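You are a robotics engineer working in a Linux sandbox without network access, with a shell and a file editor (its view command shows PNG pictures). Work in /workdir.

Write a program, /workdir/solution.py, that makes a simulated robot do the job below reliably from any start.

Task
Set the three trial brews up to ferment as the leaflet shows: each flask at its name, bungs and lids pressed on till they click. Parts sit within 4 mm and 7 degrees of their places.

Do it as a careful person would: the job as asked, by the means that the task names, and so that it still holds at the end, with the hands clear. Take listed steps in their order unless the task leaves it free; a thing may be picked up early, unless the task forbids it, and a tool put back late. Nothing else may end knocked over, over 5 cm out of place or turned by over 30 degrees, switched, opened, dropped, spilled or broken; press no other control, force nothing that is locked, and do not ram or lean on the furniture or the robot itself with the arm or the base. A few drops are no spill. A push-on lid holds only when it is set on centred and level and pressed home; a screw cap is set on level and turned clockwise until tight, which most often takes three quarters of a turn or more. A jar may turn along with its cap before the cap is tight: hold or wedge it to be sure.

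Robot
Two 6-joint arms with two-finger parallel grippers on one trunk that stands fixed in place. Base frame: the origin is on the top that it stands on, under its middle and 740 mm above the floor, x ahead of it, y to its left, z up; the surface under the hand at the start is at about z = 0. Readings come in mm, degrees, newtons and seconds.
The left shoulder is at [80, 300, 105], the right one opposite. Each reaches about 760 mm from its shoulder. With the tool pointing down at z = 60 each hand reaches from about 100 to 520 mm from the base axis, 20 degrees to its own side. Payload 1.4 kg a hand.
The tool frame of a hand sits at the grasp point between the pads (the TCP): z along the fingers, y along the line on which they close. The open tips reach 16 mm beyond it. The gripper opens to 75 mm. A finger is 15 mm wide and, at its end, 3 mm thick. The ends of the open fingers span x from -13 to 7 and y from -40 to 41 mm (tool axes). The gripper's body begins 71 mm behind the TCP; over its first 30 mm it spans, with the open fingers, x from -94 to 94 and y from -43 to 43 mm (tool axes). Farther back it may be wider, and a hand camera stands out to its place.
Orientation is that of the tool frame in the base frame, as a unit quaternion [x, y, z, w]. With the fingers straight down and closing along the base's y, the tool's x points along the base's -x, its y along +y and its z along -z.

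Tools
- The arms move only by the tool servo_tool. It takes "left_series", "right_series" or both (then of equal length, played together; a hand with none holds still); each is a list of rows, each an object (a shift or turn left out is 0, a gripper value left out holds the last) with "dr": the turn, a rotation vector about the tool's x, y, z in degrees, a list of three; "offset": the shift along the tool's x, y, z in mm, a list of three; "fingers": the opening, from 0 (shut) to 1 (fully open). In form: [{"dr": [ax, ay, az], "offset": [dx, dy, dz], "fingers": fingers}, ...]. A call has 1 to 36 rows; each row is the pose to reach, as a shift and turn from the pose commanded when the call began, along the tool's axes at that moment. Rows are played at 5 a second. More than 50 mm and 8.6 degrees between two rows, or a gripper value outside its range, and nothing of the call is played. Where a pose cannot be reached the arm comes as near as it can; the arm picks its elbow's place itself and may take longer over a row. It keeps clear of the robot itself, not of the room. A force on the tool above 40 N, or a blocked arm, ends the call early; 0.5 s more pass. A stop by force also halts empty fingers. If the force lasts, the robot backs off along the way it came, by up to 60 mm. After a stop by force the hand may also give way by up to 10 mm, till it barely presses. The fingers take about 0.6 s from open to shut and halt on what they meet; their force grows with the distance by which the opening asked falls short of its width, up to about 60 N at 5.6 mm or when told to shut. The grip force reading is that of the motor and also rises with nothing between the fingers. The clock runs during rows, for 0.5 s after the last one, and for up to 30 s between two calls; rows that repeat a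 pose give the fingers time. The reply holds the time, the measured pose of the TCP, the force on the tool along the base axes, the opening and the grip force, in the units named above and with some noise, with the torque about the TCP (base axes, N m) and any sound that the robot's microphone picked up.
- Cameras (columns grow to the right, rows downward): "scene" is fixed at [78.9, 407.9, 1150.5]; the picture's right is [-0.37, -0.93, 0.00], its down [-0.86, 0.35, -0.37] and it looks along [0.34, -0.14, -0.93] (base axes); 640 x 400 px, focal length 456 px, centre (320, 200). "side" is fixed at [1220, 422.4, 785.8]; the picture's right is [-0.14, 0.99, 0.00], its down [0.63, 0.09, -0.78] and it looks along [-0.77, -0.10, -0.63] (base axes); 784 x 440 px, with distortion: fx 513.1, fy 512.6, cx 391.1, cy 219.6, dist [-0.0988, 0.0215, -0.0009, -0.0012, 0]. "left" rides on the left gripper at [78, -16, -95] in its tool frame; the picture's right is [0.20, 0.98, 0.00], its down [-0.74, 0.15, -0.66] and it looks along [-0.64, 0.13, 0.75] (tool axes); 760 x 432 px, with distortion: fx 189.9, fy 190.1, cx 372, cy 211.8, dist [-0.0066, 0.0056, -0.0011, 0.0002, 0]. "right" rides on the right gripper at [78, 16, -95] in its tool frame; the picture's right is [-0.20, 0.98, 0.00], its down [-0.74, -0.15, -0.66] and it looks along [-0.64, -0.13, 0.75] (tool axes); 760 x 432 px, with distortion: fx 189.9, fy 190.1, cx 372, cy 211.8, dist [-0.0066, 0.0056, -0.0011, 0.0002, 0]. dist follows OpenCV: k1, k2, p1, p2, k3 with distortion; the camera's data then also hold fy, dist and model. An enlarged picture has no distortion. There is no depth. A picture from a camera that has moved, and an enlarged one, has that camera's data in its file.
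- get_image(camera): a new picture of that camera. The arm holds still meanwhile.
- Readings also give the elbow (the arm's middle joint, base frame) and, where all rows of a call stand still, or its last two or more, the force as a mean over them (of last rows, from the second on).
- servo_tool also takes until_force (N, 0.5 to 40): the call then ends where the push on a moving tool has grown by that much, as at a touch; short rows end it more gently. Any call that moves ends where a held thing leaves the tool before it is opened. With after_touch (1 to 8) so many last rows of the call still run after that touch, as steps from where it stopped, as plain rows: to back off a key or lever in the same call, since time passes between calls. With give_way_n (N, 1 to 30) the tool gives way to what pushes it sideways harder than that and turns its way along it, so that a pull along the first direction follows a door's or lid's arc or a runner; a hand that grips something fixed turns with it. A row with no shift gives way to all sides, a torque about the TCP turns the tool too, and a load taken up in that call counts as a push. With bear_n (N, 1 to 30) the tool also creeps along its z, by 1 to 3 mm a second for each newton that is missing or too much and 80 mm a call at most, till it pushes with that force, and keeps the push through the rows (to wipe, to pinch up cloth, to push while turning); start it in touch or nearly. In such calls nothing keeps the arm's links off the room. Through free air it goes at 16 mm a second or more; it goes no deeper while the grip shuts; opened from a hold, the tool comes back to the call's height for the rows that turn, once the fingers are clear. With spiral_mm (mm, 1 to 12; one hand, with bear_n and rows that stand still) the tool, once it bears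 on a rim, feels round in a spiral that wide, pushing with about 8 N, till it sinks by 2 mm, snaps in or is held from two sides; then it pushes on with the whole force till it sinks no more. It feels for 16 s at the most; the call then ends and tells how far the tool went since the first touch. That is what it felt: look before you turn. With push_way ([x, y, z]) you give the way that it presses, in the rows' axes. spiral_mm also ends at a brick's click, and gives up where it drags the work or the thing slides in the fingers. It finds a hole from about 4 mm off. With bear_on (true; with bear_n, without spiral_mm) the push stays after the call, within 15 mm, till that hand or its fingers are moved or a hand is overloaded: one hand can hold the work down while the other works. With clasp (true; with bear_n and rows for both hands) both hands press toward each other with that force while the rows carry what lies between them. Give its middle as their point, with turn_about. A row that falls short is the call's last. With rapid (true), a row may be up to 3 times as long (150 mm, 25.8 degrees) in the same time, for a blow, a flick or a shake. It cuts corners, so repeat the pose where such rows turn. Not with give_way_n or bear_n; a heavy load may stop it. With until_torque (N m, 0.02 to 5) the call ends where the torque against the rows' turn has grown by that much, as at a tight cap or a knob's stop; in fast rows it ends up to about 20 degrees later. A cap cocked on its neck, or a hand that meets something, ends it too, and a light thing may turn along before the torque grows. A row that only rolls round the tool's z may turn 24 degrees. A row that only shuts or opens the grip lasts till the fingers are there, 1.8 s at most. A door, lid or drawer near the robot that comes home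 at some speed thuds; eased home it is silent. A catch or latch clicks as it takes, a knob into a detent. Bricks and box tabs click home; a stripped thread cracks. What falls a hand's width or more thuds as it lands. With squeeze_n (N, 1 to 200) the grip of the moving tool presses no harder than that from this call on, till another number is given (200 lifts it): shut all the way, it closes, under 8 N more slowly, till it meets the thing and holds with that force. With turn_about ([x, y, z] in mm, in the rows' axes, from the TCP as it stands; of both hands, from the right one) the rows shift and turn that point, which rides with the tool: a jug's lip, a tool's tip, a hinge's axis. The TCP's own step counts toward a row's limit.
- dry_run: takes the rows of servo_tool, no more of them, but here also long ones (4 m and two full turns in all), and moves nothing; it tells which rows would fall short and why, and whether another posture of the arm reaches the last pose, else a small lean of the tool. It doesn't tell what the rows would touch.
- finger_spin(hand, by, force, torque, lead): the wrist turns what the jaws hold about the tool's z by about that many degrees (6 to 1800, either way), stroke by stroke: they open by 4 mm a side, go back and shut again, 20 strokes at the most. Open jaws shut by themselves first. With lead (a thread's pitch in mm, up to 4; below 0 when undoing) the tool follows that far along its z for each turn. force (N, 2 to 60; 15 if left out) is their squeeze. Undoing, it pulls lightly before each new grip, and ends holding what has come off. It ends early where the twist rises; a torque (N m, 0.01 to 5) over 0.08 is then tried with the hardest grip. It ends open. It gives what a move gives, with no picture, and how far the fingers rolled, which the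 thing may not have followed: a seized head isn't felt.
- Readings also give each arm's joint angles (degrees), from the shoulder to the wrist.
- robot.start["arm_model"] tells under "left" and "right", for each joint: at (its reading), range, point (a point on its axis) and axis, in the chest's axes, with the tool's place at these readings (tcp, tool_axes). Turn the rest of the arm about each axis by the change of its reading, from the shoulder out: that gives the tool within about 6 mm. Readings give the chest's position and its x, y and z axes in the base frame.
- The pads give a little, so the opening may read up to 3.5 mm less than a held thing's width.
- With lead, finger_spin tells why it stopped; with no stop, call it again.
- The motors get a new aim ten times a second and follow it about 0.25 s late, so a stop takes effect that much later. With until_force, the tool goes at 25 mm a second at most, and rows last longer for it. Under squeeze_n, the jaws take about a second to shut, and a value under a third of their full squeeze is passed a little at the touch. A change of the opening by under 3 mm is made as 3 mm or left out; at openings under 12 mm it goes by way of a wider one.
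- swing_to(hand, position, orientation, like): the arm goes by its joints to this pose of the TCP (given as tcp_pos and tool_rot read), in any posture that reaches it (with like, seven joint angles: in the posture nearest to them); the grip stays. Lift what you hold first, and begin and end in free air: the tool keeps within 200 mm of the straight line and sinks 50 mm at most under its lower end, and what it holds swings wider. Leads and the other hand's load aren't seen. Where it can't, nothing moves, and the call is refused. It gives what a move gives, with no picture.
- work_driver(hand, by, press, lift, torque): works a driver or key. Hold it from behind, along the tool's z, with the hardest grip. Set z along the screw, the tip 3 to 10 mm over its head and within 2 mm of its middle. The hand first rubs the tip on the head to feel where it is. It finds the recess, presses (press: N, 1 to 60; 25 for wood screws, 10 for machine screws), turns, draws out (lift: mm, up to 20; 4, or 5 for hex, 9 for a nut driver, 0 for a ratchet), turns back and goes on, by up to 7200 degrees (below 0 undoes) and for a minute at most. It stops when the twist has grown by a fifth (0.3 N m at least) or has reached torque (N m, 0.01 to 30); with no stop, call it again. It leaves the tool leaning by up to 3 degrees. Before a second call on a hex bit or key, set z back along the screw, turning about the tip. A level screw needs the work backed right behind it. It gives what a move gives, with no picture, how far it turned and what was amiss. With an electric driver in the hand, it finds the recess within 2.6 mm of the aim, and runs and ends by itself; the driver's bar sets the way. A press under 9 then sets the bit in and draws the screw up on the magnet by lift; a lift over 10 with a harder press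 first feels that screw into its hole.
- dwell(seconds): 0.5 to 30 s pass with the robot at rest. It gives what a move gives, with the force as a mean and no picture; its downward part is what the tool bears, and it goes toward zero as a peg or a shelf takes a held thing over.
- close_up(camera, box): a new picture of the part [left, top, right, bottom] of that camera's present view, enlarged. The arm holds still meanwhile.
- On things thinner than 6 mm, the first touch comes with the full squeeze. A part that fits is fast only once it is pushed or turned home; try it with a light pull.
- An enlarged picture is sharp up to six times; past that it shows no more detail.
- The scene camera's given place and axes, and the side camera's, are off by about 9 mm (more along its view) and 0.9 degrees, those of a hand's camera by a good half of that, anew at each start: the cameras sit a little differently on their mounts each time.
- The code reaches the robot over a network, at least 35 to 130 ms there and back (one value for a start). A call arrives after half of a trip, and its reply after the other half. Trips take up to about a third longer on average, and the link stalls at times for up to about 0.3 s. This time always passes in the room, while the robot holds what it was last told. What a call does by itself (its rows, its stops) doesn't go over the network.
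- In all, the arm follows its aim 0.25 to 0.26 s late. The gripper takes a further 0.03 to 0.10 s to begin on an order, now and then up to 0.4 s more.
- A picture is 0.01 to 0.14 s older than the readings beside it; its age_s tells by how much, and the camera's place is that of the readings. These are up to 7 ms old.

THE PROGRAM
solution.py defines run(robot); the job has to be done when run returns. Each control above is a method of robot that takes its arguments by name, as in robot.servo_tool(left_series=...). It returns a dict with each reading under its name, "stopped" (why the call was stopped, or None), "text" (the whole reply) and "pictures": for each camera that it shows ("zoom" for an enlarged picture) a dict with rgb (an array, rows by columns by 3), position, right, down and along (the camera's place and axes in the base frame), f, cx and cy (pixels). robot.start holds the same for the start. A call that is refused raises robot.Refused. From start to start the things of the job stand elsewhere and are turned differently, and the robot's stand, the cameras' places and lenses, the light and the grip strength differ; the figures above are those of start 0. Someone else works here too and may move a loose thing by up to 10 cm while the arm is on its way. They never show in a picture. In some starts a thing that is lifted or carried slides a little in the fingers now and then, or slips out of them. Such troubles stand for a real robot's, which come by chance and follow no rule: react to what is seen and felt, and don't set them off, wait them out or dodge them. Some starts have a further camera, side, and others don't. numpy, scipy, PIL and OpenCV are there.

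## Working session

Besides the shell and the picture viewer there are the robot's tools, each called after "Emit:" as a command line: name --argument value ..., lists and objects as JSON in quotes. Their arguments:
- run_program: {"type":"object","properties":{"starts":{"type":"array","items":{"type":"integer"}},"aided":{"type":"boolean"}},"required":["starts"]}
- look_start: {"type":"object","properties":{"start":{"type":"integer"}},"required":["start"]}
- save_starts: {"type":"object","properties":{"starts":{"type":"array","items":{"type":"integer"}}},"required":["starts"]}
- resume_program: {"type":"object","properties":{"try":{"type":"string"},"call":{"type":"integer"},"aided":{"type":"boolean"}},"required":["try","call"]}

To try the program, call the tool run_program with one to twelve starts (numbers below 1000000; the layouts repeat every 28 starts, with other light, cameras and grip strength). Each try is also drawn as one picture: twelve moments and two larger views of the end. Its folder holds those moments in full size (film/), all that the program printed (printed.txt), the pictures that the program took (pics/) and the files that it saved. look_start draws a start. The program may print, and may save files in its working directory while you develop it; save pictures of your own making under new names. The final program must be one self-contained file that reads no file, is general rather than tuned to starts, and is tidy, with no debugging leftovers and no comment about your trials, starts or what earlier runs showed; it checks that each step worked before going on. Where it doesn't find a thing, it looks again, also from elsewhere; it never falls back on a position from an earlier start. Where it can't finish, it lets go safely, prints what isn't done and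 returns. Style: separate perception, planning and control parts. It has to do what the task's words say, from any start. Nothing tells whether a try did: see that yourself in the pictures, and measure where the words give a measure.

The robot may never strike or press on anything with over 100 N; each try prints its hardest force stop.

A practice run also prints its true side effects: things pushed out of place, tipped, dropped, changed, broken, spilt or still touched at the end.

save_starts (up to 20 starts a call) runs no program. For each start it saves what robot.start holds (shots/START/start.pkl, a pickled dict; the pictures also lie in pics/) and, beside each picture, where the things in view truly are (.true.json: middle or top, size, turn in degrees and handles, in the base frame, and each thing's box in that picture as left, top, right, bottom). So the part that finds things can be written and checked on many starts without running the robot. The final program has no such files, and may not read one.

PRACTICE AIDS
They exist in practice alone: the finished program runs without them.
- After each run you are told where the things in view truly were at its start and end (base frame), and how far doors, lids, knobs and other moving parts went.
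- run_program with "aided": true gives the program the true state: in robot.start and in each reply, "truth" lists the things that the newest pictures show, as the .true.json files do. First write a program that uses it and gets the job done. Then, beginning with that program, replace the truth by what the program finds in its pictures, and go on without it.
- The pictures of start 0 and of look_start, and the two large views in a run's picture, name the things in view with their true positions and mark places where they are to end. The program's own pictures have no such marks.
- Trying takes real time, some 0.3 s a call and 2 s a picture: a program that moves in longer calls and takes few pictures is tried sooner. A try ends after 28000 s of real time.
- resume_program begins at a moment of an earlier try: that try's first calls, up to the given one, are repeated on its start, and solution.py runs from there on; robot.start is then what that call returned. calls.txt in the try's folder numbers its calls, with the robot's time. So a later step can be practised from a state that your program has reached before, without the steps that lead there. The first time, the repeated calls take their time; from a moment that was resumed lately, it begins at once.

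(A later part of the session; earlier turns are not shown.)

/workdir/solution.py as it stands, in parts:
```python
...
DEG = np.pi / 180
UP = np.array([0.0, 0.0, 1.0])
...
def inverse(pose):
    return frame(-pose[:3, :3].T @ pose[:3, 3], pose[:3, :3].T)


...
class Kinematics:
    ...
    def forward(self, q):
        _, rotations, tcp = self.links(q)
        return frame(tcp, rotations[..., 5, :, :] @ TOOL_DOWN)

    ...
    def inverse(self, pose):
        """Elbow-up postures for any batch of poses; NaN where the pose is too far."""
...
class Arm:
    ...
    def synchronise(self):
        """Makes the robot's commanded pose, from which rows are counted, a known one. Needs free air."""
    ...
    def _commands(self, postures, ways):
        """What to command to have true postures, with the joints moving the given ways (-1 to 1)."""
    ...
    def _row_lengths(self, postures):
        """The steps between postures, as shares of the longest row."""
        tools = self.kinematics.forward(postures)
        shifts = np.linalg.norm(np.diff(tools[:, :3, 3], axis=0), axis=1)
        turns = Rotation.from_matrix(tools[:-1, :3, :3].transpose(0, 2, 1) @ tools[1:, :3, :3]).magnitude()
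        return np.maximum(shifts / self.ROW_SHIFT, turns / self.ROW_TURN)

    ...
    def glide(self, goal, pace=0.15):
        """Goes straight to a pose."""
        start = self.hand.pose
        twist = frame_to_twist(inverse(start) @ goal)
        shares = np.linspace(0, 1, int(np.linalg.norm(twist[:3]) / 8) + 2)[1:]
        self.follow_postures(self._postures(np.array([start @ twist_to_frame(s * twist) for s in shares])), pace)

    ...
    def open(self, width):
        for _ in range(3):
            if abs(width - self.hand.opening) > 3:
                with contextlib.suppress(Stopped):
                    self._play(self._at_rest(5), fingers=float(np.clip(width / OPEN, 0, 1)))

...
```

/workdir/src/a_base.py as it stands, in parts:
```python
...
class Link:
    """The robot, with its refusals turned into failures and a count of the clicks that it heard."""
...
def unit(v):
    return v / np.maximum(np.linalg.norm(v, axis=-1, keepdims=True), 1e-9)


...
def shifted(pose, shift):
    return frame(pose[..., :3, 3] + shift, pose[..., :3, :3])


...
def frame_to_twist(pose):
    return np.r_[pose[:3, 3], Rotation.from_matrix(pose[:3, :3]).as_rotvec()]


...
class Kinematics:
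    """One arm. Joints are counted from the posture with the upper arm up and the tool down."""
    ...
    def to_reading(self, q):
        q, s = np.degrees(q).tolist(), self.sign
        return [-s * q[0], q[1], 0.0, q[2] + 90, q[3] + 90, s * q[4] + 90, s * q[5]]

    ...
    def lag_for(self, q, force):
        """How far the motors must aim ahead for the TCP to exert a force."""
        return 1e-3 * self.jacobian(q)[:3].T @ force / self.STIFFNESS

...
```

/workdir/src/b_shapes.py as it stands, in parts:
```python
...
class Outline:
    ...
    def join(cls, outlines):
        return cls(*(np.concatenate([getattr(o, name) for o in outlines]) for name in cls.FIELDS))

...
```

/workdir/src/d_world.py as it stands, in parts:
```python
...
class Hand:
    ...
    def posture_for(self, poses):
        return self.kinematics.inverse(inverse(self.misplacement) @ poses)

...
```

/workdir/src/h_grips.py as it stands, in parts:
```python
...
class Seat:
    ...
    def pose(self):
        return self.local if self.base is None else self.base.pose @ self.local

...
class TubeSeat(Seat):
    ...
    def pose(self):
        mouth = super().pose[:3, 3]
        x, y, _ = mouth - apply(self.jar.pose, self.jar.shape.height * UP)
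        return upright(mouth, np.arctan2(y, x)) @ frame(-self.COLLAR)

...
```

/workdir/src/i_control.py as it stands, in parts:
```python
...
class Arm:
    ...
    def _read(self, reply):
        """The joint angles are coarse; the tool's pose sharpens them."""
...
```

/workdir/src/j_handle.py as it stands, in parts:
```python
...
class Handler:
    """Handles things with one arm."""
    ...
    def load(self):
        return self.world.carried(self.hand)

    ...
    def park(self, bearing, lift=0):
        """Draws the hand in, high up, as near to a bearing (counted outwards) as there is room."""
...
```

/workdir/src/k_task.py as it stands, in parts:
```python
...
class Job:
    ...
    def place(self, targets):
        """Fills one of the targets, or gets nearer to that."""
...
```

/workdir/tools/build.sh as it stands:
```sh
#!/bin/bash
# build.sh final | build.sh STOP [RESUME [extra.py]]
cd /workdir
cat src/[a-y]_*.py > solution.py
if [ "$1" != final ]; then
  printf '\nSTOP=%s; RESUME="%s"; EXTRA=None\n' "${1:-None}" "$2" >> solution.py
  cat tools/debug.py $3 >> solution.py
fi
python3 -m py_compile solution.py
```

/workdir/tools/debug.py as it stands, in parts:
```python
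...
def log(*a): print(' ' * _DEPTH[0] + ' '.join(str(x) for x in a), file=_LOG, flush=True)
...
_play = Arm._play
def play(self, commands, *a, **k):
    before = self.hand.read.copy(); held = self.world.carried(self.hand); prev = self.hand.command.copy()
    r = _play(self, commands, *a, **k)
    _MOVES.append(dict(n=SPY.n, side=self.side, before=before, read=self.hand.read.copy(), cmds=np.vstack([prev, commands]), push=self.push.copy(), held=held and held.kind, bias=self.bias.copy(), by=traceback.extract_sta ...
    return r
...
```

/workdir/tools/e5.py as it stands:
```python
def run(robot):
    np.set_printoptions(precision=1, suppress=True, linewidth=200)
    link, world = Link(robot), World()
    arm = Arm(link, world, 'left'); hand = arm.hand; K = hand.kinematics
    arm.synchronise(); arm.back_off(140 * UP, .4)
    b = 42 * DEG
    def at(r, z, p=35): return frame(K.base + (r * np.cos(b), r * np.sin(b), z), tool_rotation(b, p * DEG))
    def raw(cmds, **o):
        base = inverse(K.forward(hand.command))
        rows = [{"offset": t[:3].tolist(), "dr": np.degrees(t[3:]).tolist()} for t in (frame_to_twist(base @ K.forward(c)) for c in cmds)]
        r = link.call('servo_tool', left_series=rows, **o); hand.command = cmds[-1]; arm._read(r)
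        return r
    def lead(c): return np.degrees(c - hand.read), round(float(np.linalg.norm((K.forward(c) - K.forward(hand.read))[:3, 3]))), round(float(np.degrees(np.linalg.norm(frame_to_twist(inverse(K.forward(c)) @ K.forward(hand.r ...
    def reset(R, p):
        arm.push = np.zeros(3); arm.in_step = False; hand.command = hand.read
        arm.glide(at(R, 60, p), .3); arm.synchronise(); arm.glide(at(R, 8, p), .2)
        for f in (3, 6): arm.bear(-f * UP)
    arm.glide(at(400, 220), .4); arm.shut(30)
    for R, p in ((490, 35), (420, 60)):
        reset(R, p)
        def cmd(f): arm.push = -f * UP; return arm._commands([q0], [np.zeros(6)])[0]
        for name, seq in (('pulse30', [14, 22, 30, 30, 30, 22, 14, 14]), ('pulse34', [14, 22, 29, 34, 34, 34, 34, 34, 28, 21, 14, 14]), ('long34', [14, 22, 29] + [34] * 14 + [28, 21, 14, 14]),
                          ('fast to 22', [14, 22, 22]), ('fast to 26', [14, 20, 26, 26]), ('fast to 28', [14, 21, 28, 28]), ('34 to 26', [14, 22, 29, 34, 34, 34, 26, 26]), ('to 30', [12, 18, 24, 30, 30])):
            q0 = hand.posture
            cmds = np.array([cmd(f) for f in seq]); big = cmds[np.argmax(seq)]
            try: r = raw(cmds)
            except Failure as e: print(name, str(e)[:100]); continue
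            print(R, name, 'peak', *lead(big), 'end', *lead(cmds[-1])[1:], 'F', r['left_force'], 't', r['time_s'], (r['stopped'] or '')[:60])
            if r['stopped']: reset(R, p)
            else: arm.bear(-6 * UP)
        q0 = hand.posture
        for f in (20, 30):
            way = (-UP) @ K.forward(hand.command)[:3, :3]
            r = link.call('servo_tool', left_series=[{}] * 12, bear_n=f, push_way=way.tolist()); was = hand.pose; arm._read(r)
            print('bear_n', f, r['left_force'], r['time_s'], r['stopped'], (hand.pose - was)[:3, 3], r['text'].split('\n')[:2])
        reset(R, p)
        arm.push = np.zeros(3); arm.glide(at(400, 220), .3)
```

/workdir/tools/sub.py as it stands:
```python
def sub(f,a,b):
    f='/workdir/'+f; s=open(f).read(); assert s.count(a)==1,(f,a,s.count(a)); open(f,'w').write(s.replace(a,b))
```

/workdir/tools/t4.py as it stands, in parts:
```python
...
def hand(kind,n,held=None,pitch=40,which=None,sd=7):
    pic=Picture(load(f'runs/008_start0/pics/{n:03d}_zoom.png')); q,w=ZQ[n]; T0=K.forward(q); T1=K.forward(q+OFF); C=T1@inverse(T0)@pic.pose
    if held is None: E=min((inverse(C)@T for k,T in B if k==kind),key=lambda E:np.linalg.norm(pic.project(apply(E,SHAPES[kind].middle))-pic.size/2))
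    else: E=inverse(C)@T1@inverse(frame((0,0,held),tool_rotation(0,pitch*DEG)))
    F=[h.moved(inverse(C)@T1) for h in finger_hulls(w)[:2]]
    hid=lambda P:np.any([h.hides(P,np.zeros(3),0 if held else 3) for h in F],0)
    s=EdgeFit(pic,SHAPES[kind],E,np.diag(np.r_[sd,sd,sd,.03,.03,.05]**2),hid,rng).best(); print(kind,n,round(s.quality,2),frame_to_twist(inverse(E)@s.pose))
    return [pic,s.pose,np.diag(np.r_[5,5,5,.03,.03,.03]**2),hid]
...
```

```bash
cd /workdir; head -30 runs/059_start0/printed.txt | cut -c1-220
```

```text
pulse30 servo_tool was refused: row 1 steps farther than a row can; nothing moved
pulse34 servo_tool was refused: row 1 steps farther than a row can; nothing moved
long34 servo_tool was refused: row 1 steps farther than a row can; nothing moved
fast to 22 servo_tool was refused: row 1 steps farther than a row can; nothing moved
fast to 26 servo_tool was refused: row 1 steps farther than a row can; nothing moved
fast to 28 servo_tool was refused: row 1 steps farther than a row can; nothing moved
34 to 26 servo_tool was refused: row 1 steps farther than a row can; nothing moved
490 to 30 peak [-0.2 10.7  7.4 18.8 -0.1  0.1] 192 37.0 end 192 37.0 F [-1.6, -1.3, 7.1] t 26.4 stopped in row 5 (left hand): the arm was blocked (hand on s
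bear_n 20 [-3.7, -2.6, 20.0] 37.2 None [-0.   1.3 -2.1] ['time_s: 37.2', 'left_tcp_pos: [420.0, 628.8, 24.7]']
bear_n 30 [-8.9, -7.3, 29.0] 40.2 None [-0.5 -0.7 -7. ] ['time_s: 40.2', 'left_tcp_pos: [419.4, 628.1, 17.8]']
pulse30 servo_tool was refused: row 1 steps farther than a row can; nothing moved
pulse34 servo_tool was refused: row 1 steps farther than a row can; nothing moved
long34 servo_tool was refused: row 1 steps farther than a row can; nothing moved
fast to 22 servo_tool was refused: row 1 steps farther than a row can; nothing moved
fast to 26 servo_tool was refused: row 1 steps farther than a row can; nothing moved
fast to 28 servo_tool was refused: row 1 steps farther than a row can; nothing moved
34 to 26 servo_tool was refused: row 1 steps farther than a row can; nothing moved
to 30 servo_tool was refused: row 1 steps farther than a row can; nothing moved
bear_n 20 [-3.1, -1.3, 22.4] 65.5 None [-0.4  0.5 -1.6] ['time_s: 65.5', 'left_tcp_pos: [371.2, 582.7, 38.6]']
bear_n 30 [-4.7, -1.6, 31.0] 68.5 None [-0.6 -0.4 -5.2] ['time_s: 68.5', 'left_tcp_pos: [370.5, 582.4, 33.5]']
Traceback (most recent call last):
  File "solution.py", line 2286, in run
    reset(R, p)
    ~~~~~^^^^^^
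  File "solution.py", line 2266, in reset
    arm.glide(at(R, 60, p), .3); arm.synchronise(); arm.glide(at(R, 8, p), .2)
```

```bash
cd /workdir; python3 - <<'EOF'
exec(open('tools/sub.py').read())
sub('tools/e5.py', """        base = inverse(K.forward(hand.command))
""", """        base = inverse(K.forward(hand.command)); path = np.vstack([hand.command, cmds])
        cmds = np.concatenate([np.linspace(a, b, int(length / 0.9) + 2)[1:] for (a, b), length in zip(itertools.pairwise(path), arm._row_lengths(path))]); N[0] = len(cmds)
""")
sub('tools/e5.py', "    b = 42 * DEG\n", "    b = 42 * DEG; N = [0]\n")
sub('tools/e5.py', "print(R, name, 'peak'", "print(R, name, N[0], 'peak'")
sub('tools/e5.py', "arm.glide(at(R, 60, p), .3); arm.synchronise(); arm.glide(at(R, 8, p), .2)", "arm.glide(at(R, 70, p), .3); arm.synchronise(); arm.glide(at(R, {35: 26, 60: 40}[p], p), .2)")
s = open('tools/e5.py').read(); a = s.index("        for f in (20, 30):"); b = s.index("        reset(R, p)\n        arm.push = np.zeros(3); arm.glide(at(400")
open('tools/e5.py', 'w').write(s[:a] + s[b:])
sub('tools/e5.py', "((490, 35), (420, 60))", "((490, 35),)")
sub('tools/e5.py', "('fast to 22', [14, 22, 22])", "('fast to 14', [14, 14]), ('fast to 18', [18, 18]), ('fast to 18 rest', [18] * 6), ('slow to 22', [8, 10, 12, 14, 16, 18, 20, 22, 22]), ('over 22', [14, 22, 26, 26, 22, 22]), ('fast to 22', [14, 22, 22])")
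EOF
cat src/[a-i]_*.py tools/e5.py > solution.py; python3 -m py_compile solution.py
```

```text
(no output)
```

Emit:
run_program --starts '[0]' --aided true

```text
start 0: the program ran to its end; ended at 120 s after 66 calls; force stops 0; side effects: none; picture: runs/060_start0/film.png
truly, at the start (base frame, mm): flask stand middle [441.0, 209.0, 12.0], turned -139.0 degrees; cider flask middle [576.0, 471.0, 78.0], turned -145.0 degrees; plum wine flask middle [725.0, 341.0, 78.0], turned -140.0 degrees; ginger beer flask middle [659.0, 579.0, 78.0], turned -106.0 degrees; catch jar middle [628.0, 212.0, 58.0], turned -134.0 degrees; airlock cup middle [347.0, -98.0, 52.0], turned -99.0 degrees; airlock float middle [253.0, 36.0, 15.0], turned -136.0 degrees; airlock cup middle [335.0, -167.0, 52.0], turned -99.0 degrees; airlock float middle [94.0, 69.0, 15.0], turned -147.0 degrees; blow-off tube middle [370.0, -247.0, 88.0], turned 173.0 degrees; bored bung middle [391.0, -5.0, 14.0], turned -153.0 degrees; bored bung middle [277.0, -21.0, 14.0], turned -101.0 degrees; bored bung middle [168.0, -124.0, 14.0], turned -133.0 degrees; airlock lid middle [141.0, -39.0, 6.0], turned -133.0 degrees; airlock lid middle [128.0, -183.0, 6.0], turned -140.0 degrees; airlock holder middle [335.0, -172.0, 35.0], turned -99.0 degrees
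truly, at the end (base frame, mm): flask stand middle [441.0, 209.0, 12.0], turned -139.0 degrees; cider flask middle [576.0, 471.0, 78.0], turned -145.0 degrees; plum wine flask middle [725.0, 341.0, 78.0], turned -140.0 degrees; ginger beer flask middle [659.0, 579.0, 78.0], turned -106.0 degrees; catch jar middle [628.0, 212.0, 58.0], turned -134.0 degrees; airlock cup middle [347.0, -98.0, 52.0], turned -99.0 degrees; airlock float middle [253.0, 36.0, 15.0], turned -136.0 degrees; airlock cup middle [335.0, -167.0, 52.0], turned -99.0 degrees; airlock float middle [94.0, 69.0, 15.0], turned -147.0 degrees; blow-off tube middle [370.0, -247.0, 88.0], turned 173.0 degrees; bored bung middle [391.0, -5.0, 14.0], turned -153.0 degrees; bored bung middle [277.0, -21.0, 14.0], turned -101.0 degrees; bored bung middle [168.0, -124.0, 14.0], turned -133.0 degrees; airlock lid middle [141.0, -39.0, 6.0], turned -133.0 degrees; airlock lid middle [128.0, -183.0, 6.0], turned -140.0 degrees; airlock holder middle [335.0, -172.0, 35.0], turned -99.0 degrees
490 pulse30 13 peak [-0.1 10.3  7.5 17.6 -0.1 -0.1] 184 35.4 end 86 15.8 F [-1.1, -0.7, 11.7] t 26.5 
490 pulse34 17 peak [-0.1 12.2  8.3 20.8  0.  -0. ] 210 41.2 end 91 16.9 F [-2.8, -2.8, 6.3] t 30.6 stopped in row 11 (left hand): the arm was blocked (hand on 
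490 long34 26 peak [-0.2 12.1  8.3 21.1 -0.2 -0.1] 212 41.5 end 91 17.0 F [-1.4, -1.9, 6.4] t 40.9 stopped in row 11 (left hand): the arm was blocked (hand on 
490 fast to 14 3 peak [-0.   4.5  3.3  8.1 -0.3 -0.1] 87 15.9 end 87 15.9 F [0.8, 2.0, 14.2] t 49.9 
490 fast to 18 3 peak [-0.2  5.8  4.2 10.5 -0.4 -0. ] 110 20.5 end 110 20.5 F [1.5, 2.2, 16.8] t 52.5 
490 fast to 18 rest 7 peak [-0.   5.8  4.4 10.5 -0.3 -0. ] 111 20.6 end 111 20.6 F [2.1, 2.3, 17.6] t 55.8 
490 slow to 22 9 peak [ 0.   7.2  5.2 13.  -0.5 -0. ] 135 25.4 end 135 25.4 F [-0.2, 0.5, 20.2] t 59.6 
490 over 22 8 peak [-0.1  8.6  6.2 15.3 -0.4  0. ] 158 30.2 end 135 25.3 F [-0.8, -1.1, 21.0] t 63.1 
490 fast to 22 5 peak [-0.2  7.3  5.2 13.  -0.3  0.1] 135 25.4 end 135 25.4 F [1.6, 2.1, 21.1] t 66.1 
490 fast to 26 5 peak [-0.   9.3  6.7 15.9 -0.  -0.1] 169 31.9 end 169 31.9 F [-1.0, 0.3, 5.3] t 69.6 stopped in row 5 (left hand): the arm was blocked (hand on s
490 fast to 28 7 peak [-0.2  9.9  7.1 17.1 -0.1  0. ] 179 34.2 end 179 34.2 F [-0.5, -1.2, 6.4] t 80.0 stopped in row 7 (left hand): the arm was blocked (hand on s
490 34 to 26 12 peak [-0.2 11.9  8.5 22.1 -0.2  0.1] 216 42.5 end 172 32.9 F [-1.4, -1.4, 4.0] t 90.2 stopped in row 10 (left hand): the arm was blocked (hand on 
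490 to 30 5 peak [-0.2 10.7  7.5 18.6 -0.   0. ] 191 36.8 end 191 36.8 F [-0.8, -1.8, 6.6] t 100.1 stopped in row 5 (left hand): the arm was blocked (hand on s
```

```bash
cd /workdir; for s in 28 29 30 31 36 38 39 43 44; do echo -n "$s: "; awk '/place bung/{b=1} /place cup/{b=0} b' runs/058_start$s/log.txt | awk '/ shut /{printf "| shut %s/%s ", $3, $4} / w [0-9.]+$/{if ($NF!=l) printf "%s ", $NF; l=$NF} /heard/{printf "CLICK "}' | cut -c1-260; echo; done; cat tools/t65.py; python3 tools/t65.py runs/058_start*
```

```text
28: | shut 29.4/33.4 29.4 29.0 29.4 36.8 CLICK | shut 28.7/35.9 28.7 36.4 CLICK 36.0 | shut 28.3/35.9 28.3 35.7 35.3 34.3 | shut 36.8/41.6 36.8 37.1 CLICK 

29: | shut 26.9/47.4 26.9 35.7 36.0 CLICK | shut 25.2/49.7 25.2 32.5 33.9 CLICK | shut 25.9/45.5 25.9 34.3 CLICK 

30: | shut 26.2/39.8 26.2 33.5 34.0 CLICK | shut 28.2/40.8 28.2 36.5 36.8 CLICK | shut 26.5/42.1 26.5 34.0 34.2 CLICK 

31: | shut 27.8/37.3 27.8 35.6 35.4 35.1 34.8 CLICK 34.6 34.3 34.1 34.3 | shut 26.8/36.1 26.8 33.8 34.1 CLICK | shut 29.1/34.7 29.1 36.4 36.9 CLICK 

36: | shut 26.4/41.7 26.4 26.2 33.8 34.0 CLICK | shut 28.1/39.3 28.1 36.3 36.5 36.3 CLICK 35.9 | shut 27.7/41.4 27.7 27.6 35.5 35.9 35.7 35.9 35.7 CLICK 35.3 

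38: | shut 26.9/35.6 26.9 33.7 34.0 CLICK | shut 26.9/35.4 26.9 33.7 34.0 CLICK | shut 27.9/37.4 27.9 35.7 36.0 CLICK 35.7 34.3 

39: | shut 26.2/41.1 26.2 33.7 34.0 CLICK | shut 26.9/35.4 26.9 33.8 34.0 CLICK | shut 27.0/35.3 27.0 33.8 34.2 CLICK 

43: | shut 28.8/34.6 28.8 35.8 36.5 36.2 CLICK 35.8 34.2 | shut 28.8/35.3 28.8 36.5 CLICK | shut 27.2/34.2 27.2 26.9 33.9 CLICK 

44: | shut 28.1/39.8 28.1 36.3 CLICK | shut 28.5/39.0 28.5 36.3 36.6 CLICK | shut 26.6/39.9 26.6 33.7 34.0 CLICK 

import re,sys,glob
for f in sorted(sum([glob.glob(f'/workdir/runs/{r}_start*/log.txt') for r in sys.argv[1:]],[])):
    L=open(f).read().split('\n')
    for i,l in enumerate(L):
        if 'heard: snap' in l:
            nxt=L[i+1].strip()[:32]; 
            j=next((k for k in range(i,min(i+30,len(L))) if 'true [' in L[k]),None)
            p=next((k for k in range(i,max(i-150,0),-1) if '_lower' in L[k]),None)
            if j is None or p is None or not re.search('on (cider|plum|ginger)',L[p]): continue
            tr=re.findall(r"\('(?:flask| bung)', \[(\d+), (\d+), (\d+)\], (-?\d+), (\d+)\)",L[j])
            pre=next((L[k].split('off')[-1][:17] for k in range(i,p,-1) if ' off ' in L[k]),'')
            h0=re.search(r'h(-?\d+)/',L[p]); h1=[re.search(r'h(-?\d+)/',x) for x in L[i:j] if '_let_go' in x]
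            n=sum('glide' in x for x in L[p:i+2])
            if len(tr)==2:
                a,b=[[int(v) for v in t] for t in sorted(tr,key=lambda t:int(t[2]))]
                print(f.split('/')[-2].ljust(12),nxt.ljust(33),'glides',n,h0 and h0[1],h1 and h1[0] and h1[0][1],'before',pre,'| true',(b[0]-a[0],b[1]-a[1],b[2]-a[2]-75),'yaw',(b[3]-a[3]+45)%90-45,'tilt',b[4])
```

```bash
cd /workdir; python3 - <<'EOF'
s = open('tools/e5.py').read(); a = s.index("    for R, p in ((490")
open('tools/e5.py', 'w').write(s[:a] + '''    for R, p in ((490, 35), (420, 60), (560, 35)):
        reset(R, p)
        def cmd(f): arm.push = -f * UP; return arm._commands([q0], [np.zeros(6)])[0]
        last = None
        for f in (12, 17, 20, 22, 24, 26, 28, 30, 32):
            q0 = hand.posture; r = raw(np.array([cmd(f)] * 2))
            if r['stopped']: print(R, 'static blocked at', f, 'last ok', last); reset(R, p); break
            last = f, *lead(hand.command), r['left_force']
        else: print(R, 'never', last)
        for base, seq in ((16, [32] * 3), (16, [32] * 4), (16, [32] * 5), (16, [36] * 3), (16, [36] * 4), (10, [36] * 3)):
            q0 = hand.posture; raw(np.array([cmd(base)] * 2)); q0 = hand.posture
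            cmds = np.array([cmd(f) for f in seq + [base] * 2]); r = raw(cmds)
            print(R, base, seq, N[0], *lead(cmds[0]), r['left_force'], (r['stopped'] or '')[:70])
            if r['stopped']: reset(R, p)
        reset(R, p)
        arm.push = np.zeros(3); arm.glide(at(400, 220), .3)
''')
EOF
cat src/[a-i]_*.py tools/e5.py > solution.py; python3 -m py_compile solution.py
```

```text
(no output)
```

Emit:
run_program --starts '[0]' --aided true

```text
start 0: the program ran to its end; ended at 256 s after 150 calls; force stops 1, the hardest at 40 N; side effects: none; picture: runs/061_start0/film.png
truly, at the start (base frame, mm): flask stand middle [441.0, 209.0, 12.0], turned -139.0 degrees; cider flask middle [576.0, 471.0, 78.0], turned -145.0 degrees; plum wine flask middle [725.0, 341.0, 78.0], turned -140.0 degrees; ginger beer flask middle [659.0, 579.0, 78.0], turned -106.0 degrees; catch jar middle [628.0, 212.0, 58.0], turned -134.0 degrees; airlock cup middle [347.0, -98.0, 52.0], turned -99.0 degrees; airlock float middle [253.0, 36.0, 15.0], turned -136.0 degrees; airlock cup middle [335.0, -167.0, 52.0], turned -99.0 degrees; airlock float middle [94.0, 69.0, 15.0], turned -147.0 degrees; blow-off tube middle [370.0, -247.0, 88.0], turned 173.0 degrees; bored bung middle [391.0, -5.0, 14.0], turned -153.0 degrees; bored bung middle [277.0, -21.0, 14.0], turned -101.0 degrees; bored bung middle [168.0, -124.0, 14.0], turned -133.0 degrees; airlock lid middle [141.0, -39.0, 6.0], turned -133.0 degrees; airlock lid middle [128.0, -183.0, 6.0], turned -140.0 degrees; airlock holder middle [335.0, -172.0, 35.0], turned -99.0 degrees
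truly, at the end (base frame, mm): flask stand middle [441.0, 209.0, 12.0], turned -139.0 degrees; cider flask middle [576.0, 471.0, 78.0], turned -145.0 degrees; plum wine flask middle [725.0, 341.0, 78.0], turned -140.0 degrees; ginger beer flask middle [659.0, 579.0, 78.0], turned -106.0 degrees; catch jar middle [628.0, 212.0, 58.0], turned -134.0 degrees; airlock cup middle [347.0, -98.0, 52.0], turned -99.0 degrees; airlock float middle [253.0, 36.0, 15.0], turned -136.0 degrees; airlock cup middle [335.0, -167.0, 52.0], turned -99.0 degrees; airlock float middle [94.0, 69.0, 15.0], turned -147.0 degrees; blow-off tube middle [370.0, -247.0, 88.0], turned 173.0 degrees; bored bung middle [391.0, -5.0, 14.0], turned -153.0 degrees; bored bung middle [277.0, -21.0, 14.0], turned -101.0 degrees; bored bung middle [168.0, -124.0, 14.0], turned -133.0 degrees; airlock lid middle [141.0, -39.0, 6.0], turned -133.0 degrees; airlock lid middle [128.0, -183.0, 6.0], turned -140.0 degrees; airlock holder middle [335.0, -172.0, 35.0], turned -99.0 degrees
13.9, -0.1,  0. ]), 146, 27.6, [1.0, -0.7, 23.0])
490 16 [32, 32, 32] 9 [ 0.1 11.2  8.1 18.8 -0.2  0. ] 198 38.1 [1.0, 2.5, 15.7] 
490 16 [32, 32, 32, 32] 10 [-0.1 11.1  8.1 18.8 -0.1  0.1] 198 38.1 [0.6, 0.5, 15.9] 
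490 16 [32, 32, 32, 32, 32] 11 [ 0.  11.3  7.9 19.  -0.1  0.1] 198 38.2 [0.3, 0.3, 15.4] 
490 16 [36, 36, 36] 11 [-0.2 12.8  8.8 24.  -0.1  0. ] 231 45.7 [-1.5, -2.4, 1.7] stopped in row 6 (left hand): the arm was blocked (hand on something o
490 16 [36, 36, 36, 36] 12 [-0.  12.9  8.8 24.4 -0.1  0. ] 232 46.1 [-0.8, -0.3, 1.9] stopped in row 6 (left hand): the arm was blocked (hand on something o
490 10 [36, 36, 36] 13 [-0.  12.6  9.  23.4 -0.3 -0. ] 227 44.9 [-1.9, -1.9, 2.4] stopped in row 8 (left hand): the arm was blocked (hand on something o
420 static blocked at 17 last ok (12, array([ 0. ,  3.2,  3.3, 10.6, -0.6, -0.1]), 92, 17.1, [2.1, 2.6, 9.4])
420 16 [32, 32, 32] 11 [-0.   9.3  8.7 33.1 -0.4 -0.3] 254 51.1 [1.1, 1.2, 5.8] 
420 16 [32, 32, 32, 32] 12 [-0.   9.1  9.5 32.1 -0.3 -0.2] 255 50.7 [2.2, 1.6, 0.5] 
420 16 [32, 32, 32, 32, 32] 13 [-0.1  9.3  8.7 32.8 -0.1 -0.2] 252 50.8 [3.2, 1.8, -0.6] 
420 16 [36, 36, 36] 13 [ 0.  10.3  9.9 36.9 -0.  -0.3] 279 57.2 [2.5, 2.1, 1.2] 
420 16 [36, 36, 36, 36] 14 [ 0.1 10.4  9.5 37.3 -0.1 -0.6] 278 57.3 [0.6, 1.0, -1.2] 
420 10 [36, 36, 36] 15 [-0.1  9.7  9.7 35.2 -0.1 -0. ] 267 54.6 [0.7, -0.6, 0.2] stopped in row 4 (left hand): the force on the tool passed its limit a
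560 static blocked at 20 last ok (17, array([ 0. ,  6.4,  4.3,  9.8, -0.1,  0.1]), 118, 20.6, [0.5, 0.0, 16.2])
560 16 [32, 32, 32] 9 [ 0.  13.7  7.4 20.2  0.1  0. ] 223 41.3 [-4.0, -4.5, 3.5] stopped in row 5 (left hand): the arm was blocked (hand on something o
560 16 [32, 32, 32, 32] 10 [-0.1 13.6  7.7 19.8 -0.2  0.2] 223 41.1 [-3.6, -5.5, 3.7] stopped in row 5 (left hand): the arm was blocked (hand on something o
560 16 [32, 32, 32, 32, 32] 11 [-0.1 13.5  7.6 19.5 -0.2  0.1] 221 40.7 [-3.9, -5.1, 4.0] stopped in row 5 (left hand): the arm was blocked (hand on something o
560 16 [36, 36, 36] 11 [-0.1 15.1  8.  24.2 -0.3  0.1] 249 47.4 [-4.9, -4.7, 1.1] stopped in row 6 (left hand): the arm was blocked (hand on something o
560 16 [36, 36, 36, 36] 12 [ 0.2 15.   8.5 24.1 -0.1  0.1] 251 47.5 [-4.2, -4.3, 1.3] stopped in row 6 (left hand): the arm was blocked (hand on something o
560 10 [36, 36, 36] 13 [-0.2 15.1  7.8 25.  -0.3  0.1] 250 47.9 [-4.9, -4.1, 0.4] stopped in row 7 (left hand): the arm was blocked (hand on something o
```

```bash
cd /workdir; cat > tools/t70.py <<'EOF'
import sys,glob,pickle
sys.path.insert(0,'/workdir/tools')
exec(''.join(open(f).read() for f in sorted(glob.glob('/workdir/src/[a]_*.py'))))
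np.set_printoptions(precision=1, suppress=True, linewidth=200)
rows=[]
for f in sorted(sum([glob.glob(f'/workdir/runs/{r}_start*/moves.pkl') for r in sys.argv[1:]],[])):
    for m in pickle.load(open(f,'rb')):
        K=Kinematics(m['side'])
        def lead(c,q):
            t=frame_to_twist(inverse(K.forward(c))@K.forward(q)); return np.linalg.norm(t[:3]), np.degrees(np.linalg.norm(t[3:]))
        a=lead(m['cmds'][0],m['before']); b=lead(m['cmds'][-1],m['read'])
        rows.append((b[0],b[1],a[0],m['push'][2],f.split('/')[-2],m['n'],m['held'],m['by'],np.degrees(m['cmds'][-1]-m['read']),m.get('stopped','')))
for sign in (1,-1):
    R=sorted([r for r in rows if r[3]*sign>0],key=lambda r:-r[0])
    for r in R[:12]: print('%.0f mm %.1f deg from %.0f push %.1f'%r[:4],*r[4:])
    print('growth')
    for r in sorted(R,key=lambda r:r[2]-r[0])[:5]: print('%.0f mm %.1f deg from %.0f push %.1f'%r[:4],*r[4:])
EOF
python3 tools/t70.py 058; grep checkpoint runs/058_start41/log.txt; grep checkpoint runs/058_start45/log.txt
python3 - <<'EOF'
exec(open('/workdir/tools/sub.py').read())
sub('/workdir/tools/debug.py', """    r = _play(self, commands, *a, **k)
    _MOVES""", """    try: r = _play(self, commands, *a, **k)
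    except Stopped:
        K = self.kinematics; gap = lambda c, q: np.linalg.norm((K.forward(c) - K.forward(q))[:3, 3]).round()
        log('lead from', gap(prev, before), 'to', gap(commands[-1], self.hand.read), np.degrees(commands[-1] - self.hand.read), 'planned', np.degrees(K.lag_for(self.hand.read, self.push))); raise
    _MOVES""")
EOF
```

```text
116 mm 15.5 deg from 90 push 5.6 058_start45 215 plum _move [-0.1 -4.  -3.4 -8.1  0.2 -0.1] 
104 mm 14.6 deg from 102 push 5.6 058_start45 226 plum _move [ 0.2 -3.3 -3.  -8.4 -0.1  0.1] 
104 mm 14.1 deg from 89 push 5.6 058_start45 183 plum _move [ 0.  -3.9 -2.3 -8.   0.1 -0.1] 
104 mm 14.2 deg from 90 push 5.6 058_start45 236 plum _move [ 0.1 -3.1 -3.6 -7.4  0.1  0.1] 
103 mm 14.3 deg from 99 push 5.6 058_start45 209 plum _move [ 0.  -3.7 -2.4 -8.3  0.1  0.1] 
103 mm 14.5 deg from 98 push 5.6 058_start45 224 plum _move [ 0.2 -3.6 -2.3 -8.7  0.1  0. ] 
102 mm 14.4 deg from 104 push 5.6 058_start45 228 plum _move [ 0.2 -4.2 -0.8 -9.4  0.1  0.1] 
99 mm 13.7 deg from 90 push 5.6 058_start45 204 plum _move [ 0.1 -4.1 -1.1 -8.5  0.2  0.1] 
99 mm 13.9 deg from 95 push 5.6 058_start45 222 plum _move [ 0.2 -3.7 -1.6 -8.6 -0.1 -0.1] 
98 mm 14.1 deg from 101 push 5.6 058_start45 230 plum _move [ 0.1 -3.4 -1.8 -8.8 -0.1  0. ] 
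96 mm 13.6 deg from 116 push 5.6 058_start45 220 plum _move [ 0.  -3.2 -2.3 -8.1  0.1 -0.3] 
91 mm 14.0 deg from 68 push 5.6 058_start45 168 plum _move [ 0.2 -2.9 -2.5 -8.6 -0.3  0.2] 
growth
86 mm 11.7 deg from 0 push 5.6 058_start45 233 plum _move [ 0.1 -3.9 -0.4 -7.4  0.1  0.1] 
69 mm 12.6 deg from 1 push 5.6 058_start43 100 ginger _move [ 0.  -2.3 -1.9 -8.3  0.  -0.1] 
69 mm 12.4 deg from 0 push 5.6 058_start38 159 plum _move [-0.1 -2.1 -2.  -8.2  0.2 -0.1] 
67 mm 12.0 deg from 1 push 5.6 058_start31 153 plum _move [-0.1 -2.4 -1.9 -7.8  0.1  0.1] 
67 mm 12.0 deg from 0 push 5.6 058_start43 143 plum _move [-0.2 -2.2 -2.  -7.9  0.2 -0.1] 
140 mm 30.1 deg from 108 push -28.8 058_start28 531 bung _ramp [ 0.8  8.   5.6 15.3 -5.3 -2.9] 
139 mm 31.3 deg from 135 push -28.0 058_start36 418 bung _ramp [-0.2  8.   6.8 16.4  1.5  0.7] 
139 mm 30.8 deg from 109 push -25.2 058_start38 454 bung _ramp [ 0.   9.2  5.7 15.9 -3.2  0.5] 
137 mm 30.1 deg from 122 push -26.6 058_start28 468 bung _ramp [ 0.1  8.4  6.2 15.4 -0.4  1.5] 
136 mm 29.4 deg from 107 push -28.8 058_start28 519 bung _ramp [ 0.7  8.2  5.1 15.2 -4.7 -2.1] 
135 mm 31.7 deg from 131 push -29.4 058_start28 417 bung _ramp [ 0.1  7.8  6.7 17.1  1.  -0.1] 
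135 mm 27.9 deg from 103 push -28.9 058_start28 544 bung _ramp [ 0.1  8.6  4.6 15.4 -2.6  3. ] 
134 mm 29.6 deg from 105 push -26.6 058_start36 416 bung _ramp [ 0.   7.7  6.8 15.1  0.3 -1.6] 
133 mm 32.9 deg from 125 push -30.8 058_start31 348 bung _ramp [-0.3  5.9  8.4 18.7 -2.1  0.9] 
132 mm 31.3 deg from 125 push -28.0 058_start31 484 bung _ramp [-0.6  8.7  7.1 15.3  1.8  3.3] 
131 mm 30.4 deg from 122 push -28.0 058_start28 415 bung _ramp [-0.2  7.5  6.8 16.   0.6  2.9] 
131 mm 31.9 deg from 125 push -30.8 058_start28 295 bung _ramp [-0.3  7.2  7.4 17.3 -0.2  0.2] 
growth
41 mm 7.9 deg from 1 push -29.4 058_start28 472 bung _ramp [ 0.2  2.   1.9  3.9 -0.5 -0.7] 
82 mm 16.4 deg from 41 push -29.4 058_start28 473 bung _ramp [ 0.3  4.2  3.2  9.  -0.4 -1. ] 
39 mm 8.2 deg from 1 push -28.8 058_start28 528 bung _ramp [ 0.3  2.2  1.4  3.9 -1.8 -1.4] 
39 mm 7.9 deg from 1 push -28.8 058_start28 516 bung _ramp [ 0.3  2.1  1.5  3.8 -1.5 -1. ] 
119 mm 24.7 deg from 82 push -29.4 058_start28 474 bung _ramp [ 0.5  6.   4.7 14.  -0.4 -1.2] 
== checkpoint 50 placed 0 real 111 wait 103
== checkpoint 87 placed 1 real 202 wait 189
== checkpoint 50 placed 0 real 116 wait 108
== checkpoint 99 placed 1 real 238 wait 224
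== checkpoint 147 placed 2 real 427 wait 408Traceback (most recent call last):
  File "<stdin>", line 2, in <module>
  File "<string>", line 2, in sub
FileNotFoundError: [Errno 2] No such file or directory: '/workdir//workdir/tools/debug.py'
```

```bash
cd /workdir; python3 - <<'EOF'
exec(open('/workdir/tools/sub.py').read())
sub('tools/debug.py', """    r = _play(self, commands, *a, **k)
    _MOVES""", """    try: r = _play(self, commands, *a, **k)
    except Stopped:
        K = self.kinematics; gap = lambda c, q: np.linalg.norm((K.forward(c) - K.forward(q))[:3, 3]).round()
        log('lead from', gap(prev, before), 'to', gap(commands[-1], self.hand.read), np.degrees(commands[-1] - self.hand.read), 'planned', np.degrees(K.lag_for(self.hand.read, self.push)), 'F', SPY.last[self.side + '_force']); raise
    _MOVES""")
EOF
cat > tools/x70.py <<'EOF'
Job.TRIES = 0; Job.leave = lambda s: None
_call = Link.call
def call(self, control, **a):
    r = _call(self, control, **a)
    if r.get('stopped'): log(r['text'][:900])
    return r
Link.call = call
def EXTRA(job): job.place([t for t in LEAFLET[0] if t not in job.placed])
EOF
tools/build.sh 2 /workdir/runs/058_start41/ck_87.pkl tools/x70.py; grep -n "17[0-9]\]\|18[0-9]\]\|!! 1[78]\|!! 2" runs/058_start45/log.txt | cut -c1-110 | head -50
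```

```text
164:[147 t172] place plum:pl cider:ci
166: [147 t172] park R 1.22
167: [147 t172] take L plum h5/p100
205: [171] round left 
206: [172] scene plum 98/97 off [-2.7 -2.9 35.8] tilt [0.1 0.1] w 36.4
207: [173] side plum 71/73 off [-3.  -2.4 35.7] tilt [ 0.2 -0.1] w 36.4
208: [174] left plum 48/53 off [-3.  -2.4 35.3] tilt [ 0.2 -0.1] w 36.4
209: !! 175 ['stopped in row 10 (left hand): the arm was blocked; the commanded pose is now the measured one']
216: [177] round scene st ho tu ci gi wa 
217: [178] round left 
218: !! 179 ['stopped in row 8 (left hand): the arm was blocked; the commanded pose is now the measured one']
225: [181] round scene st ho tu ci gi wa 
226: [182] round left 
227: [184] round left 
228: [185] scene plum 97/97 off [-3.8 -0.9 17.5] tilt [1.4 0.2] w 36.4
229: [186] side plum 71/75 off [-4.  -0.1 17.3] tilt [1.5 0.1] w 36.4
230: [187] left plum 50/51 off [-3.9 -0.1 17. ] tilt [1.5 0.1] w 36.4
231: !! 188 ['stopped in row 11 (left hand): the arm was blocked; the commanded pose is now the measured one']
258: !! 200 ['stopped in row 8 (left hand): the arm was blocked; the commanded pose is now the measured one']
273: !! 211 ['stopped in row 12 (left hand): the arm was blocked; the commanded pose is now the measured one']
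298: !! 232 ['stopped in row 10 (left hand): the arm was blocked; the commanded pose is now the measured one']
303: !! 238 ['stopped in row 12 (left hand): the arm was blocked; the commanded pose is now the measured one']
311: !! 242 ['stopped in row 8 (left hand): the arm was blocked; the commanded pose is now the measured one']
314:!! 243 ['stopped in row 9 (left hand): the arm was blocked; the commanded pose is now the measured one']
```

Emit:
resume_program --try "runs/058_start41" --call 87 --aided true

```text
start 41: the program ran to its end; ended at 131 s after 29 calls; force stops 0; side effects: tb flask is still touched; picture: runs/062_start41/film.png
truly, at the start (base frame, mm): flask stand middle [430.0, 235.0, 12.0], turned -129.0 degrees; cider flask middle [606.0, 445.0, 78.0], turned -112.0 degrees; plum wine flask middle [742.0, 345.0, 78.0], turned -118.0 degrees; ginger beer flask middle [707.0, 526.0, 78.0], turned -114.0 degrees; catch jar middle [615.0, 213.0, 58.0], turned -152.0 degrees; airlock cup middle [458.0, -28.0, 52.0], turned -141.0 degrees; airlock float middle [123.0, 164.0, 15.0], turned -164.0 degrees; airlock cup middle [404.0, -72.0, 52.0], turned -141.0 degrees; airlock float middle [238.0, 60.0, 15.0], turned -101.0 degrees; blow-off tube middle [375.0, -156.0, 88.0], turned 129.0 degrees; bored bung middle [359.0, 5.0, 14.0], turned -132.0 degrees; bored bung middle [221.0, -55.0, 14.0], turned -145.0 degrees; bored bung middle [233.0, -142.0, 14.0], turned -136.0 degrees; airlock lid middle [181.0, 42.0, 6.0], turned -135.0 degrees; airlock lid middle [135.0, -161.0, 6.0], turned -166.0 degrees; airlock holder middle [400.0, -75.0, 35.0], turned -141.0 degrees
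truly, at the end (base frame, mm): flask stand middle [430.0, 235.0, 12.0], turned -129.0 degrees; cider flask middle [606.0, 445.0, 78.0], turned -112.0 degrees; plum wine flask middle [742.0, 345.0, 78.0], turned -118.0 degrees; ginger beer flask middle [380.0, 188.0, 100.0], turned -128.0 degrees; catch jar middle [336.0, 111.0, 66.0], turned 177.0 degrees; airlock cup middle [458.0, -28.0, 52.0], turned -141.0 degrees; airlock float middle [123.0, 164.0, 15.0], turned -164.0 degrees; airlock cup middle [404.0, -72.0, 52.0], turned -141.0 degrees; airlock float middle [238.0, 60.0, 15.0], turned -101.0 degrees; blow-off tube middle [375.0, -156.0, 88.0], turned 129.0 degrees; bored bung middle [359.0, 5.0, 14.0], turned -132.0 degrees; bored bung middle [221.0, -55.0, 14.0], turned -145.0 degrees; bored bung middle [233.0, -142.0, 14.0], turned -136.0 degrees; airlock lid middle [181.0, 42.0, 6.0], turned -135.0 degrees; airlock lid middle [135.0, -161.0, 6.0], turned -166.0 degrees; airlock holder middle [400.0, -75.0, 35.0], turned -141.0 degrees
<run_path>.Stopped: stopped in row 8 (left hand): the arm was blocked; the commanded pose is now the measured one
CI -129,-1,-8 PL -242,167,-8 GI 3,-15,14/t6 WA 1,-1,0 TUBE 230,197,-54/t1
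placed 0 calls 116 sim 131 real 146 wait 56 ['104 park: stopped in row 24 (left hand): the arm was blocked; the commanded pose', '107 put: stopped in row 17 (left hand): the arm was blocked; the commanded pose', '111 put: stopped in row 11 (left hand): the arm was blocked; the commanded pose', '115 put: stopped in row 8 (left hand): the arm was blocked; the commanded pose ']
```

```bash
cd /workdir; grep -A22 -m1 '!! 104' runs/062_start41/log.txt | cut -c1-200; grep 'lead from' runs/062_start41/log.txt | cut -c1-200
```

```text
   !! 104 ['stopped in row 24 (left hand): the arm was blocked; the commanded pose is now the measured one']
   time_s: 115.8
left_tcp_pos: [477.3, 454.4, 212.7]
left_tool_rot: [-0.104, 0.799, 0.13, 0.577]
left_force: [-0.3, 0.2, -5.2]
left_ft_torque: [0.1, -0.21, 0.01]
left_width: 36.8
left_finger_force: 51.8
left_joint angles: [-19.6, -8.8, 0.0, 121.5, -5.3, 90.5, -5.1]
left_elbow: [41.0, 293.1, 365.9]
right_tcp_pos: [286.7, -264.6, 306.3]
right_tool_rot: [-0.111, 0.931, 0.011, 0.347]
right_force: [-0.3, 0.7, 0.8]
right_ft_torque: [-0.02, -0.01, -0.01]
right_width: 74.9
right_finger_force: 0.1
right_joint angles: [10.3, -22.6, 0.0, 84.4, 77.6, 91.1, -3.6]
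right_elbow: [-20.1, -315.1, 349.1]
left joints allow a turn about the tool's z of: [110.0, -120.0]
chest position: [0.2, -0.0, 104.8]
chest axes: [[1.0, 0.0, -0.0001], [0.0, 1.0, -0.0001], [0.0001, 0.0001, 1.0]]
stops so far: 1
stopped in row 24 (left hand): the arm was blocked; the commanded pose is now the measured one
   lead from 1.0 to 112.0 [ -0.   -3.6  -3.4 -13.7   0.1   0.1] planned [ 0.  -1.7 -1.9 -6.9  0.1 -0.1] F [-0.3, 0.2, -5.2]
  lead from 55.0 to 85.0 [  0.   -2.6  -2.4 -11.7  -0.2  -0.5] planned [ 0.  -1.4 -1.9 -7.   0.1 -0.1] F [-1.0, 0.4, -1.1]
  lead from 51.0 to 80.0 [  0.1  -2.2  -2.4 -11.3  -0.2  -0.5] planned [ 0.  -1.3 -1.9 -7.2 -0.  -0.1] F [-0.2, -1.7, -1.5]
  lead from 54.0 to 79.0 [  0.2  -2.1  -2.5 -10.9  -0.1  -0.7] planned [ 0.  -1.3 -1.9 -7.2 -0.  -0.1] F [-0.3, -0.4, -0.6]
```

View /workdir/runs/062_start41/film.png

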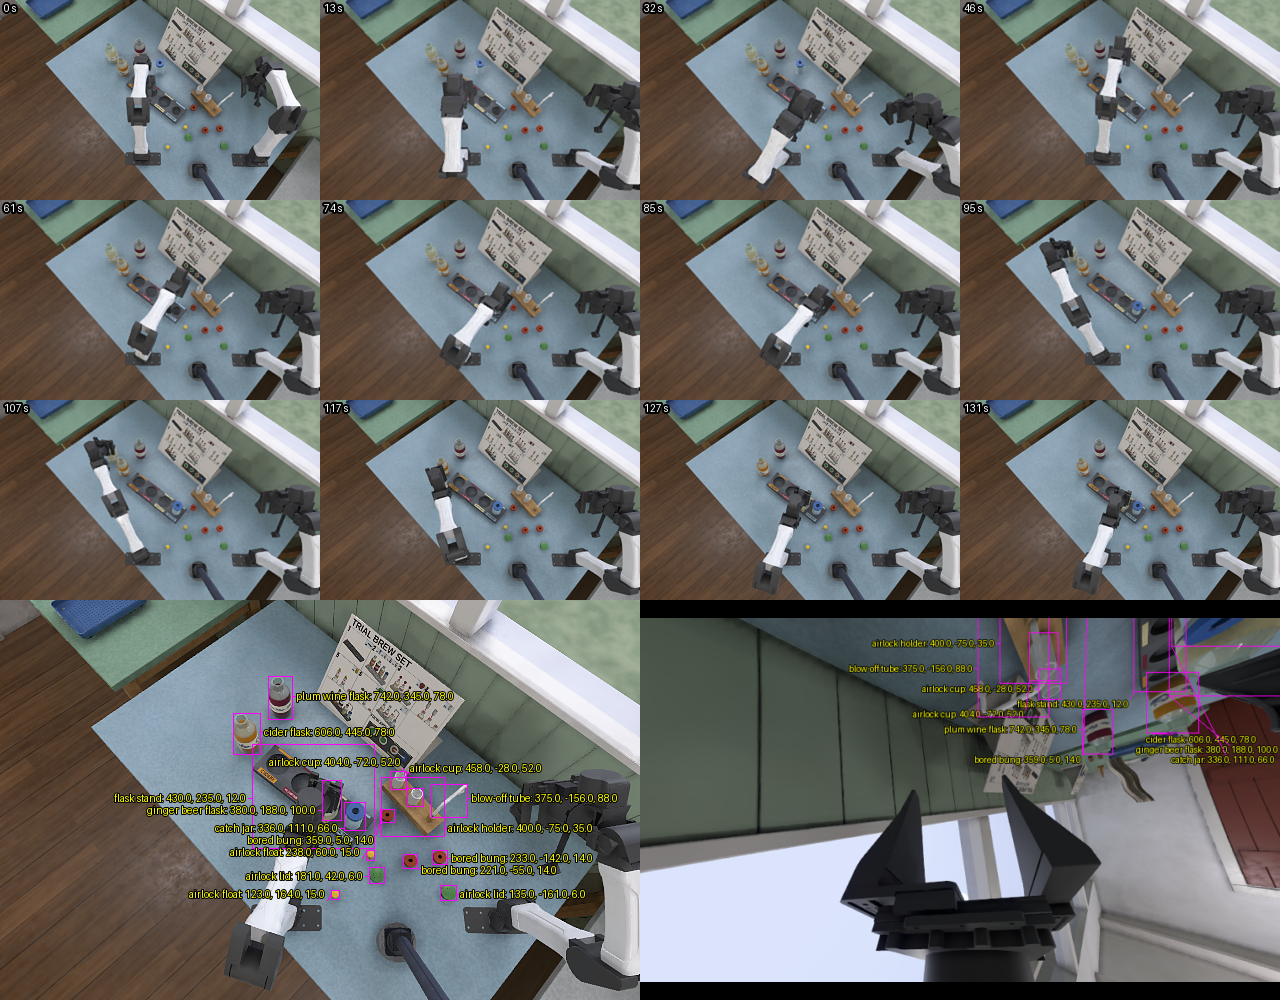

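```bash
cd /workdir; cat > tools/x71.py <<'EOF'
Job.TRIES = 0; Job.leave = lambda s: None
def probe(self):
    arm, hand, K = self.arm, self.hand, self.hand.kinematics
    x, y, _ = hand.pose[:3, 3] - K.base; self.refuge = None
    with contextlib.suppress(Stopped): self.park(np.arctan2(y, x), lift=self.origin.hover + 6)
    arm.synchronise(); P = shifted(hand.pose, 70 * UP); out = unit((P[:3, 3] - K.base) * (1, 1, 0))
    def test(name, f):
        try: f(); r = 'ok'
        except Stopped: r = 'BLOCKED'
        print(name, r, np.degrees(hand.command - hand.read)[1:4], np.degrees(hand.read)[1:4], SPY.last['left_force'][2])
        if r != 'ok': back()
    def back():
        q = arm._commands([hand.posture_for(P)], [np.zeros(6)])[0]; T = K.forward(q)
        arm._read(arm.link.call("swing_to", hand='left', position=T[:3, 3].tolist(), orientation=Rotation.from_matrix(T[:3, :3]).as_quat().tolist(), like=K.to_reading(q))); hand.command, arm.in_step = q, True
    back()
    def to(d, n=4, rest=0, **o):
        c = arm._commands([hand.posture_for(shifted(P, d))], [np.zeros(6)])[0]
        arm._play(np.vstack([np.linspace(hand.command, c, n + 1)[1:]] + [c] * rest), **o)
    for n in (1, 2, 8): test(f'still {n}', lambda: to(0, n))
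    for name, d in (('up', 20 * UP), ('down', -20 * UP), ('out', 20 * out), ('in', -20 * out), ('side', 20 * np.cross(out, UP))):
        for rest in (0, 3):
            test(f'{name} rest {rest}', lambda: to(d, 4, rest)); back()
    for o in (dict(rapid=True), dict(until_force=40), dict(give_way_n=30)): test(str(o), lambda: to(20 * UP, 4, 3, **o)); back()
    for r in (-80, 60, 120, 180): test(f'radius {r}', lambda: to(r * out, 8, 3)); back()
    raise SystemExit
Handler._draw_in = probe
def EXTRA(job): job.place([t for t in LEAFLET[0] if t not in job.placed])
EOF
tools/build.sh 2 /workdir/runs/058_start41/ck_87.pkl tools/x71.py
```

```text
(no output)
```

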